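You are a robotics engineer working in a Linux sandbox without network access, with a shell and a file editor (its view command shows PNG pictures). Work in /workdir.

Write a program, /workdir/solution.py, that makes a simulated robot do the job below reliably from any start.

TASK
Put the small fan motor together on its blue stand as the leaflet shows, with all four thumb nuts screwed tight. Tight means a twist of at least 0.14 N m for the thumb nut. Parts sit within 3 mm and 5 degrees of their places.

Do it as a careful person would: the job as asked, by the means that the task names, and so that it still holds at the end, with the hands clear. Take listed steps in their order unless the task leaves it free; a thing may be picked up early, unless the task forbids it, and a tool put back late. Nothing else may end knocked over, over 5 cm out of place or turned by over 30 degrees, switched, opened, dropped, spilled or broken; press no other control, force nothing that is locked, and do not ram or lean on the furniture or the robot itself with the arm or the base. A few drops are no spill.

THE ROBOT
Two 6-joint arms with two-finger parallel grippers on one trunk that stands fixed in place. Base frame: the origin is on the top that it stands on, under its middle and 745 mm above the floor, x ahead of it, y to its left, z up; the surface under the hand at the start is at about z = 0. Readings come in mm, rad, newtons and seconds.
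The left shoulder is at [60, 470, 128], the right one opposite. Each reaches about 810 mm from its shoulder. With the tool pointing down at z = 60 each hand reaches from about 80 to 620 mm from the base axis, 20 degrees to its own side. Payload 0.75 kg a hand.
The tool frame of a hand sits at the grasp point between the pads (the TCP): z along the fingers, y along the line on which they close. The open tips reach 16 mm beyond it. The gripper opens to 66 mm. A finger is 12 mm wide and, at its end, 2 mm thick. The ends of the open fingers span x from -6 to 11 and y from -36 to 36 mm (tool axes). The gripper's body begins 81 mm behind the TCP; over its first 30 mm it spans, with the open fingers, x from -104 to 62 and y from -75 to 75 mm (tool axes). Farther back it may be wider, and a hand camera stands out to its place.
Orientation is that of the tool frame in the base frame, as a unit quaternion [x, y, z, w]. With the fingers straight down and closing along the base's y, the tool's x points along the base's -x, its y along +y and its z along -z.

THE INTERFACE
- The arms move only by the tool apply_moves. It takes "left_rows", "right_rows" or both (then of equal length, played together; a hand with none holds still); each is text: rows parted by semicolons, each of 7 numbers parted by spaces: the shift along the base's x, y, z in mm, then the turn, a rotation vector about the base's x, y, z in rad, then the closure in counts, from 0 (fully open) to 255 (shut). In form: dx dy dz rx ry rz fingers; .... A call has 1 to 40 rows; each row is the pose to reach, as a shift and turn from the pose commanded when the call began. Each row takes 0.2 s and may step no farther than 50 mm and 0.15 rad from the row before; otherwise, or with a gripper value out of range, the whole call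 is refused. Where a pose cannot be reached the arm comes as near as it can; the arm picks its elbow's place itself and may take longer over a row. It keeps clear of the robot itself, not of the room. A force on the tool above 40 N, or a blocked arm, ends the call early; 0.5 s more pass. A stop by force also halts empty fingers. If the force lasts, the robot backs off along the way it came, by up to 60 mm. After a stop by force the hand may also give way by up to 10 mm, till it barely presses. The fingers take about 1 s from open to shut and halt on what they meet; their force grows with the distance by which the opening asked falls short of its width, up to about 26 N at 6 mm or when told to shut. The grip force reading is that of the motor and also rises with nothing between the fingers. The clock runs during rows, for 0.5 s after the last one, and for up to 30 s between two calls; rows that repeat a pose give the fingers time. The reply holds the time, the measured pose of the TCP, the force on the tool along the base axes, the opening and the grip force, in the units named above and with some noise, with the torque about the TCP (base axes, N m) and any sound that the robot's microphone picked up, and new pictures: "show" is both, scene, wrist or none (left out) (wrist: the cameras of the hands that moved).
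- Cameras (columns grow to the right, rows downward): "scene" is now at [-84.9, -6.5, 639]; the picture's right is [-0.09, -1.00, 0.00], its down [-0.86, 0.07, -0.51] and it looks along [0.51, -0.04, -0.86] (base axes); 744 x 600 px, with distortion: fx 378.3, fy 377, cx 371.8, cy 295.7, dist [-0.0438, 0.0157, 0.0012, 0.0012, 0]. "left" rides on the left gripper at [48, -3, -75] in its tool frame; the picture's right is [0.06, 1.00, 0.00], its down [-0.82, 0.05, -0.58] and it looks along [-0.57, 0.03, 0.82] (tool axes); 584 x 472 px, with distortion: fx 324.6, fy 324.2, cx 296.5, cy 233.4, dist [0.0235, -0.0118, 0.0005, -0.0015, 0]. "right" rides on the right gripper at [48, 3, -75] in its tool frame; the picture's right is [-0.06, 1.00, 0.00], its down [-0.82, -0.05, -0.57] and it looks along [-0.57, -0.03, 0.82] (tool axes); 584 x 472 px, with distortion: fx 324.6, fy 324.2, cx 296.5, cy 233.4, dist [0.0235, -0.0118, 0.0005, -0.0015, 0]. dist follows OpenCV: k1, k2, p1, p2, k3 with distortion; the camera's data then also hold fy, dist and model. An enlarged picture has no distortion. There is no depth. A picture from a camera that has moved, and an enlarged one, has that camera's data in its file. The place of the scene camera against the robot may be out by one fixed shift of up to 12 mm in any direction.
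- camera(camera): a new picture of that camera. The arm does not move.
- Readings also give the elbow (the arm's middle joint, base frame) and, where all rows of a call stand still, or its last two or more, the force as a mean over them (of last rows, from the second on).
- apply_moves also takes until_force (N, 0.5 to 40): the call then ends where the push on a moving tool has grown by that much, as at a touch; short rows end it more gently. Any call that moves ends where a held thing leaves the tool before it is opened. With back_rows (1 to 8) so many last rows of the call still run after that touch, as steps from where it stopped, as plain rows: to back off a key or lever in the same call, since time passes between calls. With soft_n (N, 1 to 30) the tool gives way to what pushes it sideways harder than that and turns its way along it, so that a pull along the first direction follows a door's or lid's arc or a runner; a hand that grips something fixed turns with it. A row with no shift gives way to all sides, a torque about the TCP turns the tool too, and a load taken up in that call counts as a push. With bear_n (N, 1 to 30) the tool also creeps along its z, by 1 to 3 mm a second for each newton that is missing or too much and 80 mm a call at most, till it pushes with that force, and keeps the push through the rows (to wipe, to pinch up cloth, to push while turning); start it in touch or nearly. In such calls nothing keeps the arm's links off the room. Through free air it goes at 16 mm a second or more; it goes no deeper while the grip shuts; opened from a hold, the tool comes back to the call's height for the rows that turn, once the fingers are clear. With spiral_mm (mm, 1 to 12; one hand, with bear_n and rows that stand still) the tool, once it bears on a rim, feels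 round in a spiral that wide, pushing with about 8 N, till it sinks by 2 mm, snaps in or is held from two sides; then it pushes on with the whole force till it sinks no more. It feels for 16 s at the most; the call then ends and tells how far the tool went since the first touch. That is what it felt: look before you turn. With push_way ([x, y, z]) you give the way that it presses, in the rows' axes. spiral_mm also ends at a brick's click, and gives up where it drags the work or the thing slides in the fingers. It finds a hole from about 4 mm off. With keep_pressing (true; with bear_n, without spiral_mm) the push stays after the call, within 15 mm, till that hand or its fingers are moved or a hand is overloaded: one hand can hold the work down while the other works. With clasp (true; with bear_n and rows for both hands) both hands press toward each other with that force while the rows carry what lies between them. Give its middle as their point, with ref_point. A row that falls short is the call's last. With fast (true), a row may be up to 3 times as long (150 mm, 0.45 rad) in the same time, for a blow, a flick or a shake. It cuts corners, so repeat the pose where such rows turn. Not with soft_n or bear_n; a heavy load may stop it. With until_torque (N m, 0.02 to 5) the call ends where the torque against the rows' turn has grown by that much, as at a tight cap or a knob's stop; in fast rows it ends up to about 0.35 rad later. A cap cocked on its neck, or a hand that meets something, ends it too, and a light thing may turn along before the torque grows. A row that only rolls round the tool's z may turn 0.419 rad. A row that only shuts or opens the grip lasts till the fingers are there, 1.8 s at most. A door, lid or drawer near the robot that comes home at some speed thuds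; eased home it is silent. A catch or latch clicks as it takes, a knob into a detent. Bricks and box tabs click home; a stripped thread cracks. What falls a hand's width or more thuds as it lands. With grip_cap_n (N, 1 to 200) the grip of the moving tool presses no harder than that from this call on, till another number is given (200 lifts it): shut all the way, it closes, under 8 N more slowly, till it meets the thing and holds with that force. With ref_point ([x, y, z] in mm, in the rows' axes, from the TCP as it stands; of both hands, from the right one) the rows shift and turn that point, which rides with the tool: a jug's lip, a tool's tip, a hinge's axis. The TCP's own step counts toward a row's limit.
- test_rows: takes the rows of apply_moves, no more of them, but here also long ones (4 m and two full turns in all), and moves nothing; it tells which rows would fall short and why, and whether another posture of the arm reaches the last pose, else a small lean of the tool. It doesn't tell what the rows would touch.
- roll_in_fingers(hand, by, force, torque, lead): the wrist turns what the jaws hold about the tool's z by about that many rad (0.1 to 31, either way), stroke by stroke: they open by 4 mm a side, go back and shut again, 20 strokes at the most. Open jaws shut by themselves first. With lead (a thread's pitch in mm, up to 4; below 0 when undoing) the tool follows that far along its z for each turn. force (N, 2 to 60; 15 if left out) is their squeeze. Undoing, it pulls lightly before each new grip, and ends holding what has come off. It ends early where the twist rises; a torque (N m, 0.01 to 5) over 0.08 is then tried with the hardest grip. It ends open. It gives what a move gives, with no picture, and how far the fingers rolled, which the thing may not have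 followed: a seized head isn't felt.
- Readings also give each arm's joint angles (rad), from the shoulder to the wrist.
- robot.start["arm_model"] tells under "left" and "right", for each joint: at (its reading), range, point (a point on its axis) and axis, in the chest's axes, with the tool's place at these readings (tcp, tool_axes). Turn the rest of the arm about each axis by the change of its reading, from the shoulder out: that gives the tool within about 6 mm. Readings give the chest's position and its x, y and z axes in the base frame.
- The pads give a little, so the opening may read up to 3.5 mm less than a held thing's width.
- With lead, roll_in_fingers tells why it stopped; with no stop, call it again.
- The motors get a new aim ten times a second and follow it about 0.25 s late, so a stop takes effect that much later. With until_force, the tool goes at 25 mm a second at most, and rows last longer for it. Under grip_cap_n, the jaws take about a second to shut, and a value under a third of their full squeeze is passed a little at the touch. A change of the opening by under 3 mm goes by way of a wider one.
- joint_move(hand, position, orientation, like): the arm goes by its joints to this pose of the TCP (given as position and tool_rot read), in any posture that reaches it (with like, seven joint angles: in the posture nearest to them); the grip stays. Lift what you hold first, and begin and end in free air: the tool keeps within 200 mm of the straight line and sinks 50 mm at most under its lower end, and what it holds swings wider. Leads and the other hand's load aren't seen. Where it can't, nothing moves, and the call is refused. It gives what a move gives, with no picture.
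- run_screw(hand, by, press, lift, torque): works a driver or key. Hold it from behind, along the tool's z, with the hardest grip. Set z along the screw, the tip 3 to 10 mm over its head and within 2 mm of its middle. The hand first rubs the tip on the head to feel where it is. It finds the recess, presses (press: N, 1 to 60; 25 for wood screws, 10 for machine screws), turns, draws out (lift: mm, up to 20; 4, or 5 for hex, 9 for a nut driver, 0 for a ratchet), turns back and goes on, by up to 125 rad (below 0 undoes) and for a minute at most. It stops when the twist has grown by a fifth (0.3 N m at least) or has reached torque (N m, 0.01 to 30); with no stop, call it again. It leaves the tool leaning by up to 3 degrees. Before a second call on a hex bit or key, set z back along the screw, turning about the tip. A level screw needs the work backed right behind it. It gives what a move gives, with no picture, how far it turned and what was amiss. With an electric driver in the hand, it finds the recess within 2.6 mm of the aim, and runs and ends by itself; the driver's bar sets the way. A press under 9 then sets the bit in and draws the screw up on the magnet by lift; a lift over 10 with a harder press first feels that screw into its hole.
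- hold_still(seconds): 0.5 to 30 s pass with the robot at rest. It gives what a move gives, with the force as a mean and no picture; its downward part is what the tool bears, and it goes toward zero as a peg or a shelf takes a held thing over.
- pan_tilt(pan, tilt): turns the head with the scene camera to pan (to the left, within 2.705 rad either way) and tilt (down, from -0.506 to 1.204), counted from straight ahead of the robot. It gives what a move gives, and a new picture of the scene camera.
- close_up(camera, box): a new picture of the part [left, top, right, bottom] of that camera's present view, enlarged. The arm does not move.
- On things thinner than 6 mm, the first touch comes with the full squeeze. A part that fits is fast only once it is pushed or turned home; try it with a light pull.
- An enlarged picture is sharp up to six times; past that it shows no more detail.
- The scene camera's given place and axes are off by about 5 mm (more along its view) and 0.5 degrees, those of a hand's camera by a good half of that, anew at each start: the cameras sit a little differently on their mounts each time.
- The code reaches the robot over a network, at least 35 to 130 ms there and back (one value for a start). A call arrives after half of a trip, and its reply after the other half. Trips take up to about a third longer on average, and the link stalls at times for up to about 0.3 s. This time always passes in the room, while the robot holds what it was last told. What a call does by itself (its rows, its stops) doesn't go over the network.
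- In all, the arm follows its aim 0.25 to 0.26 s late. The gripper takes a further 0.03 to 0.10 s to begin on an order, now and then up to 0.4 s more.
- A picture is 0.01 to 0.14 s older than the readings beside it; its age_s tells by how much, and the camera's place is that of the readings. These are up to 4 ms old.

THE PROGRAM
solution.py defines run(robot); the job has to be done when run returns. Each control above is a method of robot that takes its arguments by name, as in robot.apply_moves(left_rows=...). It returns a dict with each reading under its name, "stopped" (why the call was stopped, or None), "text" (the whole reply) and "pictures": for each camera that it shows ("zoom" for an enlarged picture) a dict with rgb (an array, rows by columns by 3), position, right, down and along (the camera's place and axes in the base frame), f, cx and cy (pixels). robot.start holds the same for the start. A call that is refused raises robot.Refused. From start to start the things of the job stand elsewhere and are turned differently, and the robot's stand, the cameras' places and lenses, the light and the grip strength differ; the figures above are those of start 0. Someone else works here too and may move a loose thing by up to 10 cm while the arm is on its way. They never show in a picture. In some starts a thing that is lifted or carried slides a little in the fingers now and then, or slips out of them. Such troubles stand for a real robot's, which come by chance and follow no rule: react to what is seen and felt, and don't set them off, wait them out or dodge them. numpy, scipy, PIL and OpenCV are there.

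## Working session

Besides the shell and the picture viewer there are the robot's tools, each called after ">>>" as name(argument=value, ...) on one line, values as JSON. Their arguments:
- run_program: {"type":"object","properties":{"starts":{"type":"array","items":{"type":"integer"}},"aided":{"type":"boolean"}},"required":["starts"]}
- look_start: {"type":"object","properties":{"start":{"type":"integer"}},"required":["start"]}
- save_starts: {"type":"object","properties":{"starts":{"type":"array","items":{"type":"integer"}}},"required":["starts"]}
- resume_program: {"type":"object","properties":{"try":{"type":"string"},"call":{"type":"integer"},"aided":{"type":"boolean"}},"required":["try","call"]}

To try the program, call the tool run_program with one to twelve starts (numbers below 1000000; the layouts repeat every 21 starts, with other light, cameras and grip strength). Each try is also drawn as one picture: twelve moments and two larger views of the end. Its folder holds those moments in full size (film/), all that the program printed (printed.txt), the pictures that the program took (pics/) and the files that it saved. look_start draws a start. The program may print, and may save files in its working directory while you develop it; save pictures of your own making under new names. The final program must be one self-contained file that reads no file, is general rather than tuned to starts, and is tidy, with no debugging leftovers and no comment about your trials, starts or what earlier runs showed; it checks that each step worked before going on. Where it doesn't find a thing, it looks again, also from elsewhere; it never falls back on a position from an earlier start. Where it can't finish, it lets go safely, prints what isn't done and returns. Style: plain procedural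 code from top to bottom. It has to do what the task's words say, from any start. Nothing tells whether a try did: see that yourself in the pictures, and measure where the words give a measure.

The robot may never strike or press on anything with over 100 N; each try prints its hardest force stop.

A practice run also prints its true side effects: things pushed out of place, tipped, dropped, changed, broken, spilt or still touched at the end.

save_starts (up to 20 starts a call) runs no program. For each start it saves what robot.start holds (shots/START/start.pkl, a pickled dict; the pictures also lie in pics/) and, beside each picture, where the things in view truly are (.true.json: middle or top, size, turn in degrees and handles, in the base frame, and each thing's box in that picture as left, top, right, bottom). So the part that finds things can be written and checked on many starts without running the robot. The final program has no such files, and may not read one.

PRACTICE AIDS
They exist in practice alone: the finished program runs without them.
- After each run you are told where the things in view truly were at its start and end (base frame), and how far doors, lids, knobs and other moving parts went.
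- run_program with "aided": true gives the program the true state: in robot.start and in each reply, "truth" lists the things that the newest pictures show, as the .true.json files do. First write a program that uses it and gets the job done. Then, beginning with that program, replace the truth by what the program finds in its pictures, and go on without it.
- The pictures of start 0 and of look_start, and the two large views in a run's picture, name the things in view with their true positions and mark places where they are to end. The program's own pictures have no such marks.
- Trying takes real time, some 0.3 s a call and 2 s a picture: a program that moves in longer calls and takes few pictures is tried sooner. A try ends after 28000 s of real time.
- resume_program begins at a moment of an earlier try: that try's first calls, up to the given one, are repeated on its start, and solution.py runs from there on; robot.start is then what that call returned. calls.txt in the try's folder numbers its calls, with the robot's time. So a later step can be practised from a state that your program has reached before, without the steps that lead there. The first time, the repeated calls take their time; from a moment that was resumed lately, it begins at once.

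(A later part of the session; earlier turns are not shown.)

```bash
cd /workdir; cat src/a_base.py src/c_parts.py
```

```text
"""Puts the small fan motor together on its stand. Lengths are in mm and angles in rad."""
import contextlib
import itertools

import cv2
import numpy as np
from scipy.optimize import least_squares
from scipy.spatial import cKDTree
from scipy.spatial.transform import Rotation

DEG = np.pi / 180
EX, EY, EZ = np.eye(3)


# ---------------------------------------------------------------- poses (4 x 4 matrices)

def norm(v):
    return float(np.linalg.norm(v))


def unit(v):
    return v / (np.linalg.norm(v, axis=-1, keepdims=True) + 1e-12)


def wrap(angle, period=2 * np.pi):
    return (angle + period / 2) % period - period / 2


def rot(vector):
    return cv2.Rodrigues(np.array(vector, float))[0]


def rotvec(R):
    return Rotation.from_matrix(R[:3, :3]).as_rotvec()


def frame(p=(0, 0, 0), R=np.eye(3)):
    T = np.eye(4)
    T[:3, :3], T[:3, 3] = R, p
    return T


def inv(T):
    return frame(-T[:3, :3].T @ T[:3, 3], T[:3, :3].T)


def carry(T, points):
    return np.asarray(points, float) @ T[:3, :3].T + T[:3, 3]


def shifted(T, step):
    return frame(step) @ T


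def turned(T, vector, about):
    R = rot(vector)
    return frame(about - R @ about, R) @ T


def swing(a, b):
    """The shortest rotation vector that takes direction a to direction b."""
    axis = np.cross(a, b)
    return unit(axis) * np.arctan2(norm(axis), a @ b)


def lean(T):
    return float(np.arccos(np.clip(T[2, 2], -1, 1)))


def heading(T):
    R = rot(swing(T[:3, 2], EZ)) @ T[:3, :3]
    return float(np.arctan2(R[1, 0], R[0, 0]))


def between(A, B, share):
    return frame(A[:3, 3] + share * (B[:3, 3] - A[:3, 3]), rot(share * rotvec(B @ inv(A))) @ A[:3, :3])


# ---------------------------------------------------------------- the motor's parts and the fingers
# Each part has its origin in the middle of its foot, with z up.

BOARD_TOP = 9.0
STUDS = [(24.0, 24.0), (-24.0, 24.0), (-24.0, -24.0), (24.0, -24.0)]
STUD_TOP, SHAFT_TOP = 118.0, 152.0


def vents(at, length, z, up=1):
    return join(*[hole(3.05, z, x=s * at, ry=length, up=up) for s in (1, -1)],
                *[hole(length, z, y=s * at, ry=3.05, up=up) for s in (1, -1)])


def stud_holes(z, up=1):
    return join(*[hole(2.74, z, x, y, up=up, step=0.8) for x, y in STUDS])


def solid_only(shape):
    return {**shape, "creases": [], "uprights": []}


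STAND = join(block(54.7, 69.7, 1, 0, 15.8, bevel=1, step=3, rims=(0.2, 0.7)),
             block(31.7, 47.8, 1, 15.8, 30.2, bevel=1, step=3, rims=(0.2, 0.7)),
             block(29, 29, 5.2, 30.2, 38, bevel=0.1, rims=(0.3, 1)), vents(21, 8.05, 38), hole(7.36, 38),
             *[rod(5, 38, 58, x, y, rims=(0, 1), step=1.5) for x, y in STUDS],
             *[rod(2.27, 58, STUD_TOP, x, y, bevel=1.2, rims=(0, 1), step=1.3) for x, y in STUDS],
             *[block(7, 10, 0.5, 38, 40.6, 0, y) for y in (36, -36)])
SHAPES = {
    "bush": tube(7.03, 14, 4.2, 0.65, 1.0),
    "ring": tube(13, 9, 7.68, 1.0, 1.0),
    "spacer": tube(7, 9, 4.28, 0.6, 1.0),
    "stator": join(block(29, 29, 5.3, 7, 27, bevel=0.1, step=1.5), stud_holes(27), hole(15.4, 27, weight=0.4),
                   hole(21, 0.3, weight=0), {**rod(24.8, 27, 34.8, bevel=3, rims=(0, 0.4), sides=False), "solids": []},
                   *[solid_only(rod(4.6, 0.5, 33.5, *(21 * way[:2]))) for way in AROUND]),
    "rotor": join(rod(4, 0, 14, bevel=1, step=1, rims=(1, 0)), rod(6.4, 14, 24.3, step=1, rims=(1, 0)),
                  rod(15, 24.3, 43.9, bevel=1, step=1), rod(4, 43.9, 118.2, bevel=1, step=1, rims=(0, 1))),
    "bell": join(block(29, 29, 5.2, 10, 18, bevel=0.1, step=1.5), stud_holes(18), vents(21, 8.05, 18),
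                 hole(7.36, 18), stud_holes(0, -1), vents(21, 8.05, 10, -1), hole(4.8, 10, up=-1),
                 *[rod(5, 0, 10, x, y, rims=(1, 0), step=1.2) for x, y in STUDS]),
    "cover": join(rod(43.75, 0.5, 13.9, bevel=0.6), rod(11.4, 13.9, 25.5, bevel=0.6, step=1, rims=(0, 1)),
                  hole(4.83, 25.5), stud_holes(13.9), vents(31, 8.7, 13.9)),
    "nut": join(rod(5.15, 0.3, 12.8, bevel=1.2, step=0.7, rims=(1, 0)), rod(9.9, 12.8, 22, bevel=0.6, step=0.8),
                hole(3.33, 22, step=0.5)),
    "holder": tube(16, 16.2, 4.3, 1.0, 1.0),
}
BOARD = block(135, 310, 1, -BOARD_TOP, 0, bevel=0.5, step=5, rims=(0.5, 1))

# For each part: its radius and height, into how many like turns it repeats (0: it is round), and its
# grip: the height of the finger tips, the opening before and after, and the favoured tilt in degrees.
PARTS = {kind: dict(zip(("radius", "height", "fold", "tips", "open", "shut", "tilt"), row)) for kind, row in {
    "bush": (7, 14, 0, 5.8, 32, 13.2, 20),
    "ring": (13, 9, 0, 1.5, 44, 24.6, 20),
    "spacer": (7, 9, 0, 1.5, 32, 12.9, 20),
    "stator": (39, 34.5, 4, 11.0, 66, 57.8, 10),
    "rotor": (15, 118.2, 0, 80.0, 40, 7.5, 20),
    "bell": (39, 18, 4, 8.0, 66, 57.7, 10),
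    "cover": (44, 25.5, 4, 15.5, 46, 23.2, 20),
    "nut": (10, 22, 0, 11.5, 38, 18.8, 0)}.items()}

# The leaflet's steps: the part, where it goes on the stand, the heights of its foot at which it has
# to enter a hole or pass over a rod, and the height at which it is home.
STEPS = [dict(zip(("kind", "at", "mouths", "seat"), row)) for row in (
    ("bush", (0, 0), (38,), 34),
    ("ring", (0, 0), (48,), 38),
    ("stator", (0, 0), (111,), 51),
    ("rotor", (0, 0), (51,), 34.5),
    ("spacer", (0, 0), (152,), 78.5),
    ("bell", (0, 0), (142, 118), 78),
    ("bush", (0, 0), (152, 96), 92),
    ("ring", (0, 0), (152, 106), 96),
    ("cover", (0, 0), (140, 110), 96),
    *[("nut", stud, (118,), 110) for stud in STUDS])]
TIP = np.array([3.45, 0.0, 16.4])


def fingers(width):
    """The two fingers in the tool's axes, at an opening; their solids are a little too large."""
    edges, solids = [], []
    for side in (1, -1):
        mirror = np.array([1, side, 1])
        back, front = np.array([-1.5, width / 2 - 0.1, 16.3]), np.array([8.4, width / 2, 16.4])
        for start, along, count in ((back, front - back, 14), (back, 36 * np.array([-0.367, 0.102, -1]), 36),
                                    (front + 1.37 * EY, 30 * np.array([0.193, 0.454, -1]), 36)):
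            P = (start + along * (np.arange(count)[:, None] + 0.5) / count) * mirror
            edges.append(creases(P, unit(along * mirror), -EZ, -EZ, 0.0, 1.0))
        faces = (((-1, 0, 0.367), back), ((1, 0, 0.193), front), ((0, -1, -0.102), front),
                 ((0, 1, 0.454), front + 1.37 * EY), ((0, 0, 1), front), ((0, 0, -1), -81 * EZ),
                 ((0, 1, 0), front + 27 * EY))
        knuckle = (((1, 0, 0), 29 * EX), ((-1, 0, 0), 0 * EX), ((0, -1, 0), front + 5 * EY),
                   ((0, 1, 0), front + 27 * EY), ((0.66, 0, 0.75), (19, 0, -33)), ((0, 0, -1), -58 * EZ))
        solids += [np.array([[*(np.array(n) * mirror), np.dot(n, p) + 0.5] for n, p in planes])
                   for planes in (faces, knuckle)]
    return {"creases": edges, "uprights": [], "solids": solids}
```

```bash
cd /workdir && cat src/f_arm.py src/m_put.py src/n_nut.py
```

```text
# ---------------------------------------------------------------- moving an arm
# "cell" holds the robot, its latest readings and all that is known of the arms and the things.
# An arm's errors are six joint offsets, a shift of its base, and a shift and turn of its camera.

FRICTION = np.array([2.5, 0, 0, 3, 3, 3]) * 1e-3
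ERROR_SIZES = np.array([0.02] * 3 + [0.04] * 3 + [8.0] * 3 + [0.4] * 3 + [0.003] * 3)
FULL_OPENING = 66.0


def ask(cell, control, **arguments):
    reply = getattr(cell["robot"], control)(**arguments)
    cell["reading"].update(reply)
    return reply


def attempt(cell, action, *arguments):
    """Tells whether an action went through without a setback."""
    try:
        action(cell, *arguments)
        return True
    except (RuntimeError, ValueError, cv2.error, cell["robot"].Refused) as setback:
        log(cell, "TROUBLE", setback, where_raised())  # DEV
        print("Setback:", setback)
        return False


def read_pose(cell, hand):
    reading = cell["reading"]
    return frame(reading[hand + "_position"], Rotation.from_quat(reading[hand + "_tool_rot"]).as_matrix())


def read_angles(cell, hand):
    """The joints' coarse readings, refined by the reading of the tool's pose."""
    q = np.delete(cell["reading"][hand + "_joint angles"], 2)
    (T, J), read = forward(hand, q), read_pose(cell, hand)
    noise = np.diag([100.0] * 3 + [1.5] * 3) ** 2
    return q + J.T @ np.linalg.solve(J @ J.T + noise, np.r_[(read - T)[:3, 3], rotvec(read @ inv(T))])


def opening(cell, hand):
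    return cell["reading"][hand + "_gripper_width"]


def corrected(hand, q, errors):
    return shifted(forward(hand, q + errors[:6])[0], errors[6:9])


def tool_pose(cell, hand):
    """Where the tool truly is."""
    return corrected(hand, read_angles(cell, hand), cell[hand]["errors"])


def angles_for(cell, hand, T):
    """What the joints read when the tool truly is at the pose."""
    errors = cell[hand]["errors"]
    return backward(hand, shifted(T, -errors[6:9])) - errors[:6]


def sag(hand, q):
    """How far beyond its place each joint is to be aimed so that it bears the arm's weight."""
    T, J = forward(hand, q)
    lever = J[2] + np.cross(J[3:].T, -90 * T[:3, 2])[:, 2]
    lever[1:3] -= 126 * np.sin(q[1] + q[2]) + np.array([382 * np.sin(q[1] + CROOK), 0])
    return lever * np.array([0, 2.1, 2.0, 9, 6, 0]) * 1e-5


def friction(cell, hand, q):
    """How far each moving joint trails its aim. That of shoulder and elbow grows with their load."""
    return FRICTION + cell[hand]["drag"] * (np.abs(sag(hand, q)) + 0.004) * [0, 1, 1, 0, 0, 0]


def resting_aim(cell, hand, q):
    return q + sag(hand, q) + cell[hand]["bias"]


def jump(cell, hand, q):
    """Goes by the joints to a posture in free air, after which the arm's aim is known exactly."""
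    q = q + sag(hand, q)
    aim = forward(hand, q)[0]
    reply = ask(cell, "joint_move", hand=hand, position=aim[:3, 3].tolist(), like=np.insert(q, 2, 0).tolist(),
                orientation=Rotation.from_matrix(aim[:3, :3]).as_quat().tolist())
    cell[hand]["aim"], cell[hand]["aim unsure"] = q, False
    heed_stop(cell, hand, reply)


def heed_stop(cell, hand, reply):
    if reply["stopped"]:
        for each in SIDE:
            cell[each]["aim unsure"] = True
        cell[hand]["aim"] = read_angles(cell, hand)
        raise RuntimeError(reply["stopped"])
    if " short" in reply["text"]:
        log(cell, "SOUND", [l for l in reply["text"].split("\n") if " short" in l])  # DEV
        cell[hand]["aim unsure"] = True


def row_share(hand, a, b):
    """The step between two aims as a share of the longest that a row may take."""
    if np.abs(a - b)[:5].max() < 1e-9:
        return abs(a[5] - b[5]) / 0.41
    A, B = forward(hand, a)[0], forward(hand, b)[0]
    return max(norm((B - A)[:3, 3]) / 46, norm(rotvec(B @ inv(A))) / 0.14)


def rows_for(cell, hand, aims):
    start, counts = forward(hand, cell[hand]["aim"])[0], round(255 * (1 - cell[hand]["width"] / FULL_OPENING))
    rows = [(*(T - start)[:3, 3], *rotvec(T @ inv(start)), counts) for T in (forward(hand, q)[0] for q in aims)]
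    return {hand + "_rows": "; ".join("%.3f %.3f %.3f %.6f %.6f %.6f %d" % row for row in rows)}


def play(cell, hand, aims, width=None):
    """Takes the arm through a list of joint aims, a row or more for each, with the fingers at an opening."""
    arm = cell[hand]
    arm["width"] = arm["width"] if width is None else min(width, FULL_OPENING)
    for _ in range(2):
        aims = [q for a, b in zip([arm["aim"], *aims], aims)
                for q in np.linspace(a, b, int(row_share(hand, a, b)) + 2)[1:]]
    for first in range(0, len(aims), 40):
        reply = ask(cell, "apply_moves", **rows_for(cell, hand, aims[first:first + 40]))
        arm["aim"] = aims[first:first + 40][-1]
        heed_stop(cell, hand, reply)


def keeps_clear(cell, hand, T):
    """Asks the robot whether the arm stays clear of itself, with some mm to spare, at a pose near its shoulder."""
    inward = (SHOULDER[hand] - T[:3, 3]) * [1, 1, 0]
    if norm(inward) > 260:
        return True
    aims = np.linspace(cell[hand]["aim"], angles_for(cell, hand, shifted(T, 6 * unit(inward))), 5)[1:]
    return not cell["robot"].test_rows(**rows_for(cell, hand, aims)).get(hand + " hand would fall short")


def set_fingers(cell, hand, width, rows=2):
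    play(cell, hand, [cell[hand]["aim"]] * rows, width)


def ease(cell, hand):
    """Takes the load off an arm that presses on something. A stop does that too."""
    with contextlib.suppress(RuntimeError):
        play(cell, hand, [resting_aim(cell, hand, read_angles(cell, hand))] * 2)


def posture_for(cell, hand, T):
    """Angles for a pose, and by how much the tool has to lean outwards to get its tips there with a bent elbow."""
    tip = carry(T, TIP)
    axis = unit(np.cross(tip - SHOULDER[hand], EZ))
    for slant in np.r_[0:0.12:0.005, 0.12:1.2:0.02]:
        q = angles_for(cell, hand, turned(T, slant * axis, tip) if slant else T)
        if q[2] > np.interp(slant, (0.07, 0.15), (0.7, 0.42)) and q[4] < HIGHEST[4]:
            break
    return q, slant


def straight(cell, hand, A, B, step):
    """Angles that take the tool in a line from one pose to another, both included."""
    count = int(max(norm((B - A)[:3, 3]) / step, norm(rotvec(B @ inv(A))) / min(0.12, step / 200))) + 2
    path = np.unwrap([posture_for(cell, hand, between(A, B, share))[0] for share in np.linspace(0, 1, count)], axis=0)
    return list(path.clip(-3.1, 3.1))


def follow(cell, hand, path, width=None):
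    """Takes the soft joints along a path of angles, aiming ahead against their weight and friction."""
    before = read_angles(cell, hand)
    lead, aims = cell[hand]["aim"] - resting_aim(cell, hand, before), []
    for q in path:
        most = friction(cell, hand, q)
        lead = np.clip(np.clip(lead, -most, most) + 5 * (q - before), -most, most)
        aims.append(resting_aim(cell, hand, q) + lead)
        before = q
    play(cell, hand, aims, width)


def glide(cell, hand, T, step):
    """Moves the tool in a straight line to a pose, by so many mm a row."""
    follow(cell, hand, straight(cell, hand, tool_pose(cell, hand), T, step)[1:])


def shaken(aim, size, count=10):
    """Aims that swing about one aim by less and less, which frees the joints from their friction."""
    return [aim + size * (-1) ** k * (1 - k / count) for k in range(count + 1)]


def relax(cell, hand, q):
    """Brings all joints to rest at a posture in free air, and notes how far they hang from their aims."""
    play(cell, hand, shaken(resting_aim(cell, hand, q), np.array([14, 28, -28, 24, 24, 24]) * 1e-3))
    cell[hand]["bias"] = (cell[hand]["bias"] + 0.6 * (q - read_angles(cell, hand))).clip(-0.016, 0.016)


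# ---------------------------------------------------------------- fine moves
# The last millimetres are gone by the shoulder alone, on its arc, while friction locks the other
# joints. "held" is the frame that is to arrive, given in the tool's axes.

def on_arc(cell, hand, q, held, z):
    """Turns the shoulder of a posture till the held frame is at a height. Gives angles, pose and rates."""
    q, errors = q.copy(), cell[hand]["errors"]
    for _ in range(4):
        T, J = forward(hand, q + errors[:6])
        J[:3] += np.cross(J[3:].T, T[:3, :3] @ held[:3, 3]).T
        T = shifted(T, errors[6:9]) @ held
        q[1] += (z - T[2, 3]) / J[2, 1]
    return q, T, J


def height_of(cell, hand, held):
    return (tool_pose(cell, hand) @ held)[2, 3]


def stroke(cell, hand, held, z, free=False):
    """Moves or presses the held frame to a height. In free air this also measures the shoulder's friction."""
    arm, now = cell[hand], read_angles(cell, hand)
    q = on_arc(cell, hand, now, held, z)[0]
    trail = np.sign(q[1] - now[1]) * friction(cell, hand, q)[1]
    aim = arm["aim"].copy()
    aim[1] = resting_aim(cell, hand, q)[1] + trail
    play(cell, hand, [*np.linspace(arm["aim"], aim, 5)[1:], aim, aim])
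    if free:
        behind = (q[1] - read_angles(cell, hand)[1]) / trail
        arm["drag"] = np.clip(arm["drag"] * np.clip(1 + 0.4 * behind, 0.6, 1.3), 0.2, 1.6)
    return height_of(cell, hand, held) - z


def poise(cell, hand, held, goal, above, calm):
    """Comes to rest with the held frame so many mm above its goal, on the shoulder's arc."""
    q = on_arc(cell, hand, posture_for(cell, hand, goal @ inv(held))[0], held, goal[2, 3] + above + 9)[0]
    glide(cell, hand, corrected(hand, q, cell[hand]["errors"]), 7)
    if calm:
        relax(cell, hand, q)
    stroke(cell, hand, held, goal[2, 3] + above, height_of(cell, hand, held) > goal[2, 3] + above + 3)
    log(cell, "poise short %.1f drag %.2f" % (height_of(cell, hand, held) - goal[2, 3] - above, cell[hand]["drag"]), "bias", cell[hand]["bias"] * 1e3, "q", q)  # DEV


def steady(cell, hand, held, goal, within, fold):
    """Sets the wrist so that the shoulder's arc takes the held frame to its goal, in heading too if fold."""
    arm, joints = cell[hand], [1, 3, 4, 5]
    weights = np.array([10, 10, 10, 60, 60, 100 if fold else 5])
    for tries in range(10):
        q = read_angles(cell, hand)
        _, T, J = on_arc(cell, hand, q, held, goal[2, 3])
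        off = np.r_[(goal - T)[:3, 3], rotvec(goal @ inv(T))]
        if norm(off[:3]) > 20:
            raise RuntimeError("the %s arm doesn't get to its place" % hand)
        change = np.zeros(6)
        change[joints] = np.linalg.lstsq(J[:, joints] * weights[:, None], off * weights, rcond=None)[0]
        leeway = within * (1 + 0.08 * tries)
        wrong = np.abs(change) * [0, 0, 0, *np.linalg.norm(J[:2, 3:5], axis=0), 30 if fold else 5] > 0.7 * leeway
        if tries == 9 or not wrong.any() or (norm(off[:2]) < leeway and (not fold or abs(off[5]) < leeway / 40)):
            log(cell, "steady", tries, off[:2], off[3:] / DEG)  # DEV
            return
        q = q + wrong * change.clip(-0.08, 0.08)
        play(cell, hand, shaken(np.where(wrong, resting_aim(cell, hand, q), arm["aim"]), wrong * 0.02))
        arm["bias"][3:] = (arm["bias"] + 0.4 * wrong * (q - read_angles(cell, hand)))[3:].clip(-0.01, 0.01)


# ---------------------------------------------------------------- putting a part on the motor

# Offsets of the aim for one try after another, along and across the camera's line of sight.
NUDGES = [(-0.3, 0), (-1, 0), (-1.8, 0), (0.6, 0), (-1, 0), (0, 0), (-0.5, 1.2), (-0.5, -1.2), (1.5, 0), (-2.5, 0),
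          (-1.6, -1.4), (-1.6, 1.4)]


def goal_of(cell, hand, step, turn, z):
    """The pose that the held part is to have at a height; the shaft's lean counts for what goes over it."""
    share = np.clip((z - 40) / (SHAFT_TOP - 45), 0, 1) * (step["mouths"][0] > STUD_TOP)
    return cell[hand]["drift"] @ shifted(home(cell, step, z, turn), cell["stand"][:3, :2] @ cell["shaft"] * share)


def enter(cell, hand, step, turn, mouth):
    """Gets the held part through a mouth, and after the last one home. If it lands on the rim, it is aimed anew."""
    arm, fold, threaded = cell[hand], PARTS[step["kind"]]["fold"], step["kind"] == "nut"
    least = 1.0 if threaded else 2.3
    first, last = mouth == step["mouths"][0], mouth == step["mouths"][-1]
    for tries, nudge in enumerate(NUDGES):
        poise(cell, hand, arm["grip"], goal_of(cell, hand, step, turn, mouth), 7, first and tries % 4 == 0)
        view = see_motor(cell, hand)
        if mouth > STUD_TOP:
            see_shaft(cell, view, arm["drift"])
        see_held(cell, hand)
        if sits_too_deep(cell, step, inv(arm["grip"])):
            raise RuntimeError("the %s has slid up the fingers" % step["kind"])
        across = view["tool"][:3, 1]
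        goal = shifted(goal_of(cell, hand, step, turn, mouth), nudge[0] * np.cross(across, EZ) + nudge[1] * across)
        steady(cell, hand, arm["grip"], goal, 0.45 if first else 0.7, fold)
        depth = 6 - stroke(cell, hand, arm["grip"], goal[2, 3] - 6)
        if -2 < depth < least:
            stroke(cell, hand, arm["grip"], goal[2, 3] - 9)
            see_held(cell, hand)
            depth = goal[2, 3] - height_of(cell, hand, arm["grip"])
        log(cell, "ENTER", step["kind"], mouth, "try", tries, "depth %.1f" % depth, where(cell, hand))  # DEV
        if depth > least and (depth < 4.5 if threaded else not last or lower(cell, hand, step, turn)):
            return
    raise RuntimeError("the %s doesn't go on" % step["kind"])


def lower(cell, hand, step, turn):
    """Slides the held part down to its seat in short moves, and wiggles it where it sticks. Tells if it got down."""
    arm, z = cell[hand], release_height(step)
    bottom, stuck = goal_of(cell, hand, step, turn, z)[2, 3], 0
    left = height_of(cell, hand, arm["grip"]) - bottom
    while left > (1.3 if stuck < 2 else 2.3) and stuck < (7 if left < 6 else 3):
        if left > 8:
            glide(cell, hand, goal_of(cell, hand, step, turn, z + max(4, left - 11)) @ inv(arm["grip"]), 4)
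        else:
            stroke(cell, hand, arm["grip"], bottom - (1 if z > step["seat"] else 4) - min(stuck, 3))
        before, left = left, height_of(cell, hand, arm["grip"]) - bottom
        if left > 1.3 and before - left < 1.5:
            stuck += 1
            play(cell, hand, shaken(arm["aim"], np.array([0, 0, 0, 0.025 * (-1) ** stuck, 0.025, 0.03]), 6))
            left = height_of(cell, hand, arm["grip"]) - bottom
    see_held(cell, hand)
    left = height_of(cell, hand, arm["grip"]) - bottom
    log(cell, "LOWERED", step["kind"], "left %.1f" % left, "stuck", stuck, where(cell, hand))  # DEV
    return left < 6


def put_on(cell, hand, step, turn):
    """Carries the held part to the motor, fits it and lets go."""
    top = motor_dots(cell)[:, 2].max() - BOARD_TOP
    travel(cell, hand, home(cell, step, top + 22, turn) @ inv(cell[hand]["grip"]))
    see_held(cell, hand)
    see_motor(cell, hand)
    cell["begun"] = step
    for mouth in step["mouths"]:
        enter(cell, hand, step, turn, mouth)
    if step["kind"] == "nut":
        cell[hand]["holds"] = None
        roll_to(cell, hand, FULL_ROLL)
        screw(cell, hand, step, release_height(step) - 1)
    let_go(cell, hand)


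# ---------------------------------------------------------------- screwing a thumb nut down

TIPS = frame((0.7, 0, TIP[2]), pointing(0, 0))
ROLL_STIFFNESS = 9.0
TIGHT, WELL_TIGHT = 0.14, 0.2


def roll_to(cell, hand, angle):
    """Turns the last joint alone; a growing angle screws a nut on."""
    play(cell, hand, [np.r_[cell[hand]["aim"][:5], SIDE[hand] * angle]])


def twist(cell, hand):
    """The last joint's torque in N m, friction included: as it is read, and from how far the joint trails its aim."""
    trail = SIDE[hand] * (cell[hand]["aim"] - read_angles(cell, hand))[5]
    return (ROLL_STIFFNESS * trail + cell["reading"][hand + "_torque"][2]) / 2


def see_nut(cell, hand, step, z):
    """Looks at a nut that is about so high on its stud. Gives its pose and its height."""
    arm = cell[hand]
    view = see_motor(cell, hand)
    T = arm["drift"] @ home(cell, step, z)
    seen, agreement = max((fit(SHAPES["nut"], shifted(T, rise * EZ), [behind_motor(cell, view, arm["drift"])],
                               belief(T, (0.1, 0.1, 3), 0.001), COARSE[2:]) for rise in (0, -2, 2)), key=merit_of)
    draw(cell, view, SHAPES["nut"], seen, "nut")  # DEV
    log(cell, "nut %.2f" % agreement, (seen - T)[:2, 3], "z %.1f" % (z + (seen - T)[2, 3]), "in hand", carry(inv(view["tool"]) @ seen, 17 * EZ))  # DEV
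    if agreement < 0.22:
        raise RuntimeError("the nut is not on its stud")
    return seen, z + (seen - T)[2, 3]


def reach_back(cell, hand, step, z, leeway):
    """Lets go of a nut, swings back above it, where the fingers clear the shaft, and sinks round it again."""
    ease(cell, hand)
    set_fingers(cell, hand, 25, 3)
    for tries in range(5):
        above = (cell[hand]["drift"] @ home(cell, step, z + 24))[2, 3]
        if stroke(cell, hand, TIPS, above) < -4:
            stroke(cell, hand, TIPS, above + 5)
        roll_to(cell, hand, -FULL_ROLL)
        nut, z = see_nut(cell, hand, step, z)
        goal = frame(carry(nut, (13.2 + leeway) * EZ), rot(heading(tool_pose(cell, hand) @ TIPS) * EZ))
        steady(cell, hand, TIPS, goal, leeway / 2, False)
        short = stroke(cell, hand, TIPS, goal[2, 3])
        cell[hand]["bias"][1] += np.clip(short, -6, 2) / 1100
        if short > leeway:
            short = stroke(cell, hand, TIPS, goal[2, 3] - 1)
        log(cell, "round nut short %.1f" % short, (tool_pose(cell, hand) @ TIPS - goal)[:2, 3])  # DEV
        if abs(short) < leeway + 0.2 * tries:
            return z
    raise RuntimeError("the fingers don't get round a nut")


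def run_down(cell, hand, checks, idle):
    """One stroke of the wrist, in so many parts. Tells whether the twist rose, as it does on the seat."""
    set_fingers(cell, hand, 13)
    for angle in np.linspace(-FULL_ROLL, FULL_ROLL, checks + 1)[1:]:
        roll_to(cell, hand, angle)
        log(cell, "  run %.1f twist %.3f" % (angle, twist(cell, hand)), cell["reading"][hand + "_torque"][2], opening(cell, hand))  # DEV
        if twist(cell, hand) > np.median(idle) + 0.055:
            return True
        idle.append(twist(cell, hand))
    return False


def tighten(cell, hand, idle):
    """Turns a seated nut in small steps with the hardest grip. Gives the twist that it bore beyond the idle one."""
    set_fingers(cell, hand, 0)
    twists = [0.0, 0.0]
    for angle in -FULL_ROLL + np.r_[0.04:0.9:0.04]:
        roll_to(cell, hand, angle)
        twists.append(twist(cell, hand) - np.median(idle))
        log(cell, "  tighten %.2f twist %.3f" % (angle, twists[-1]), cell["reading"][hand + "_torque"][2], opening(cell, hand))  # DEV
        if max(np.mean(twists[-2:]), 0.8 * twists[-1]) > WELL_TIGHT:
            return WELL_TIGHT
        if opening(cell, hand) < 18.05:
            break
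    return np.convolve(twists, np.ones(4) / 4).max()


def screw(cell, hand, step, z):
    """Runs a nut down stroke by stroke, and tightens it by a margin that shrinks while the fingers keep slipping."""
    idle, borne, seated = [0.045, 0.045], [], z < step["seat"] + 0.6
    for _ in range(16):
        z = reach_back(cell, hand, step, np.clip(z, step["seat"], release_height(step)), 1.6 if seated else 2.2)
        if seated:
            borne.append(tighten(cell, hand, idle) * (z < step["seat"] + 1.8))
            if max(borne) > TIGHT + 0.04 / len(borne):
                log(cell, "TIGHT", step["at"], "%.3f idle %.3f" % (max(borne), np.median(idle)), "grip", cell["reading"][hand + "_finger_force"])  # DEV
                cell["tight"].append(step)
                return
            seated = borne[-1] > 0.06
        else:
            seated = run_down(cell, hand, 2 if z > step["seat"] + 2 and len(idle) < 9 else 8, idle)
    raise RuntimeError("a nut doesn't get tight")


def resume_nut(cell, step, z):
    """Goes back to a nut that is on its stud but not yet tight."""
    grasp, points = plain_grasp("nut", 0), obstacles(cell)
    cost, hand, turn = min((place_cost(cell, hand, step, grasp, turn, points), hand, turn)
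                           for hand in SIDE for turn in TURNS)
    if cost == np.inf:
        raise RuntimeError("no hand reaches a nut")
    cell[hand]["drift"] = frame()
    travel(cell, hand, home(cell, step, SHAFT_TOP + 10, turn) @ grasp, 25)
    see_motor(cell, hand)
    poise(cell, hand, TIPS, cell[hand]["drift"] @ home(cell, step, z + 14, turn), 14, True)
    screw(cell, hand, step, z)
    let_go(cell, hand)
```

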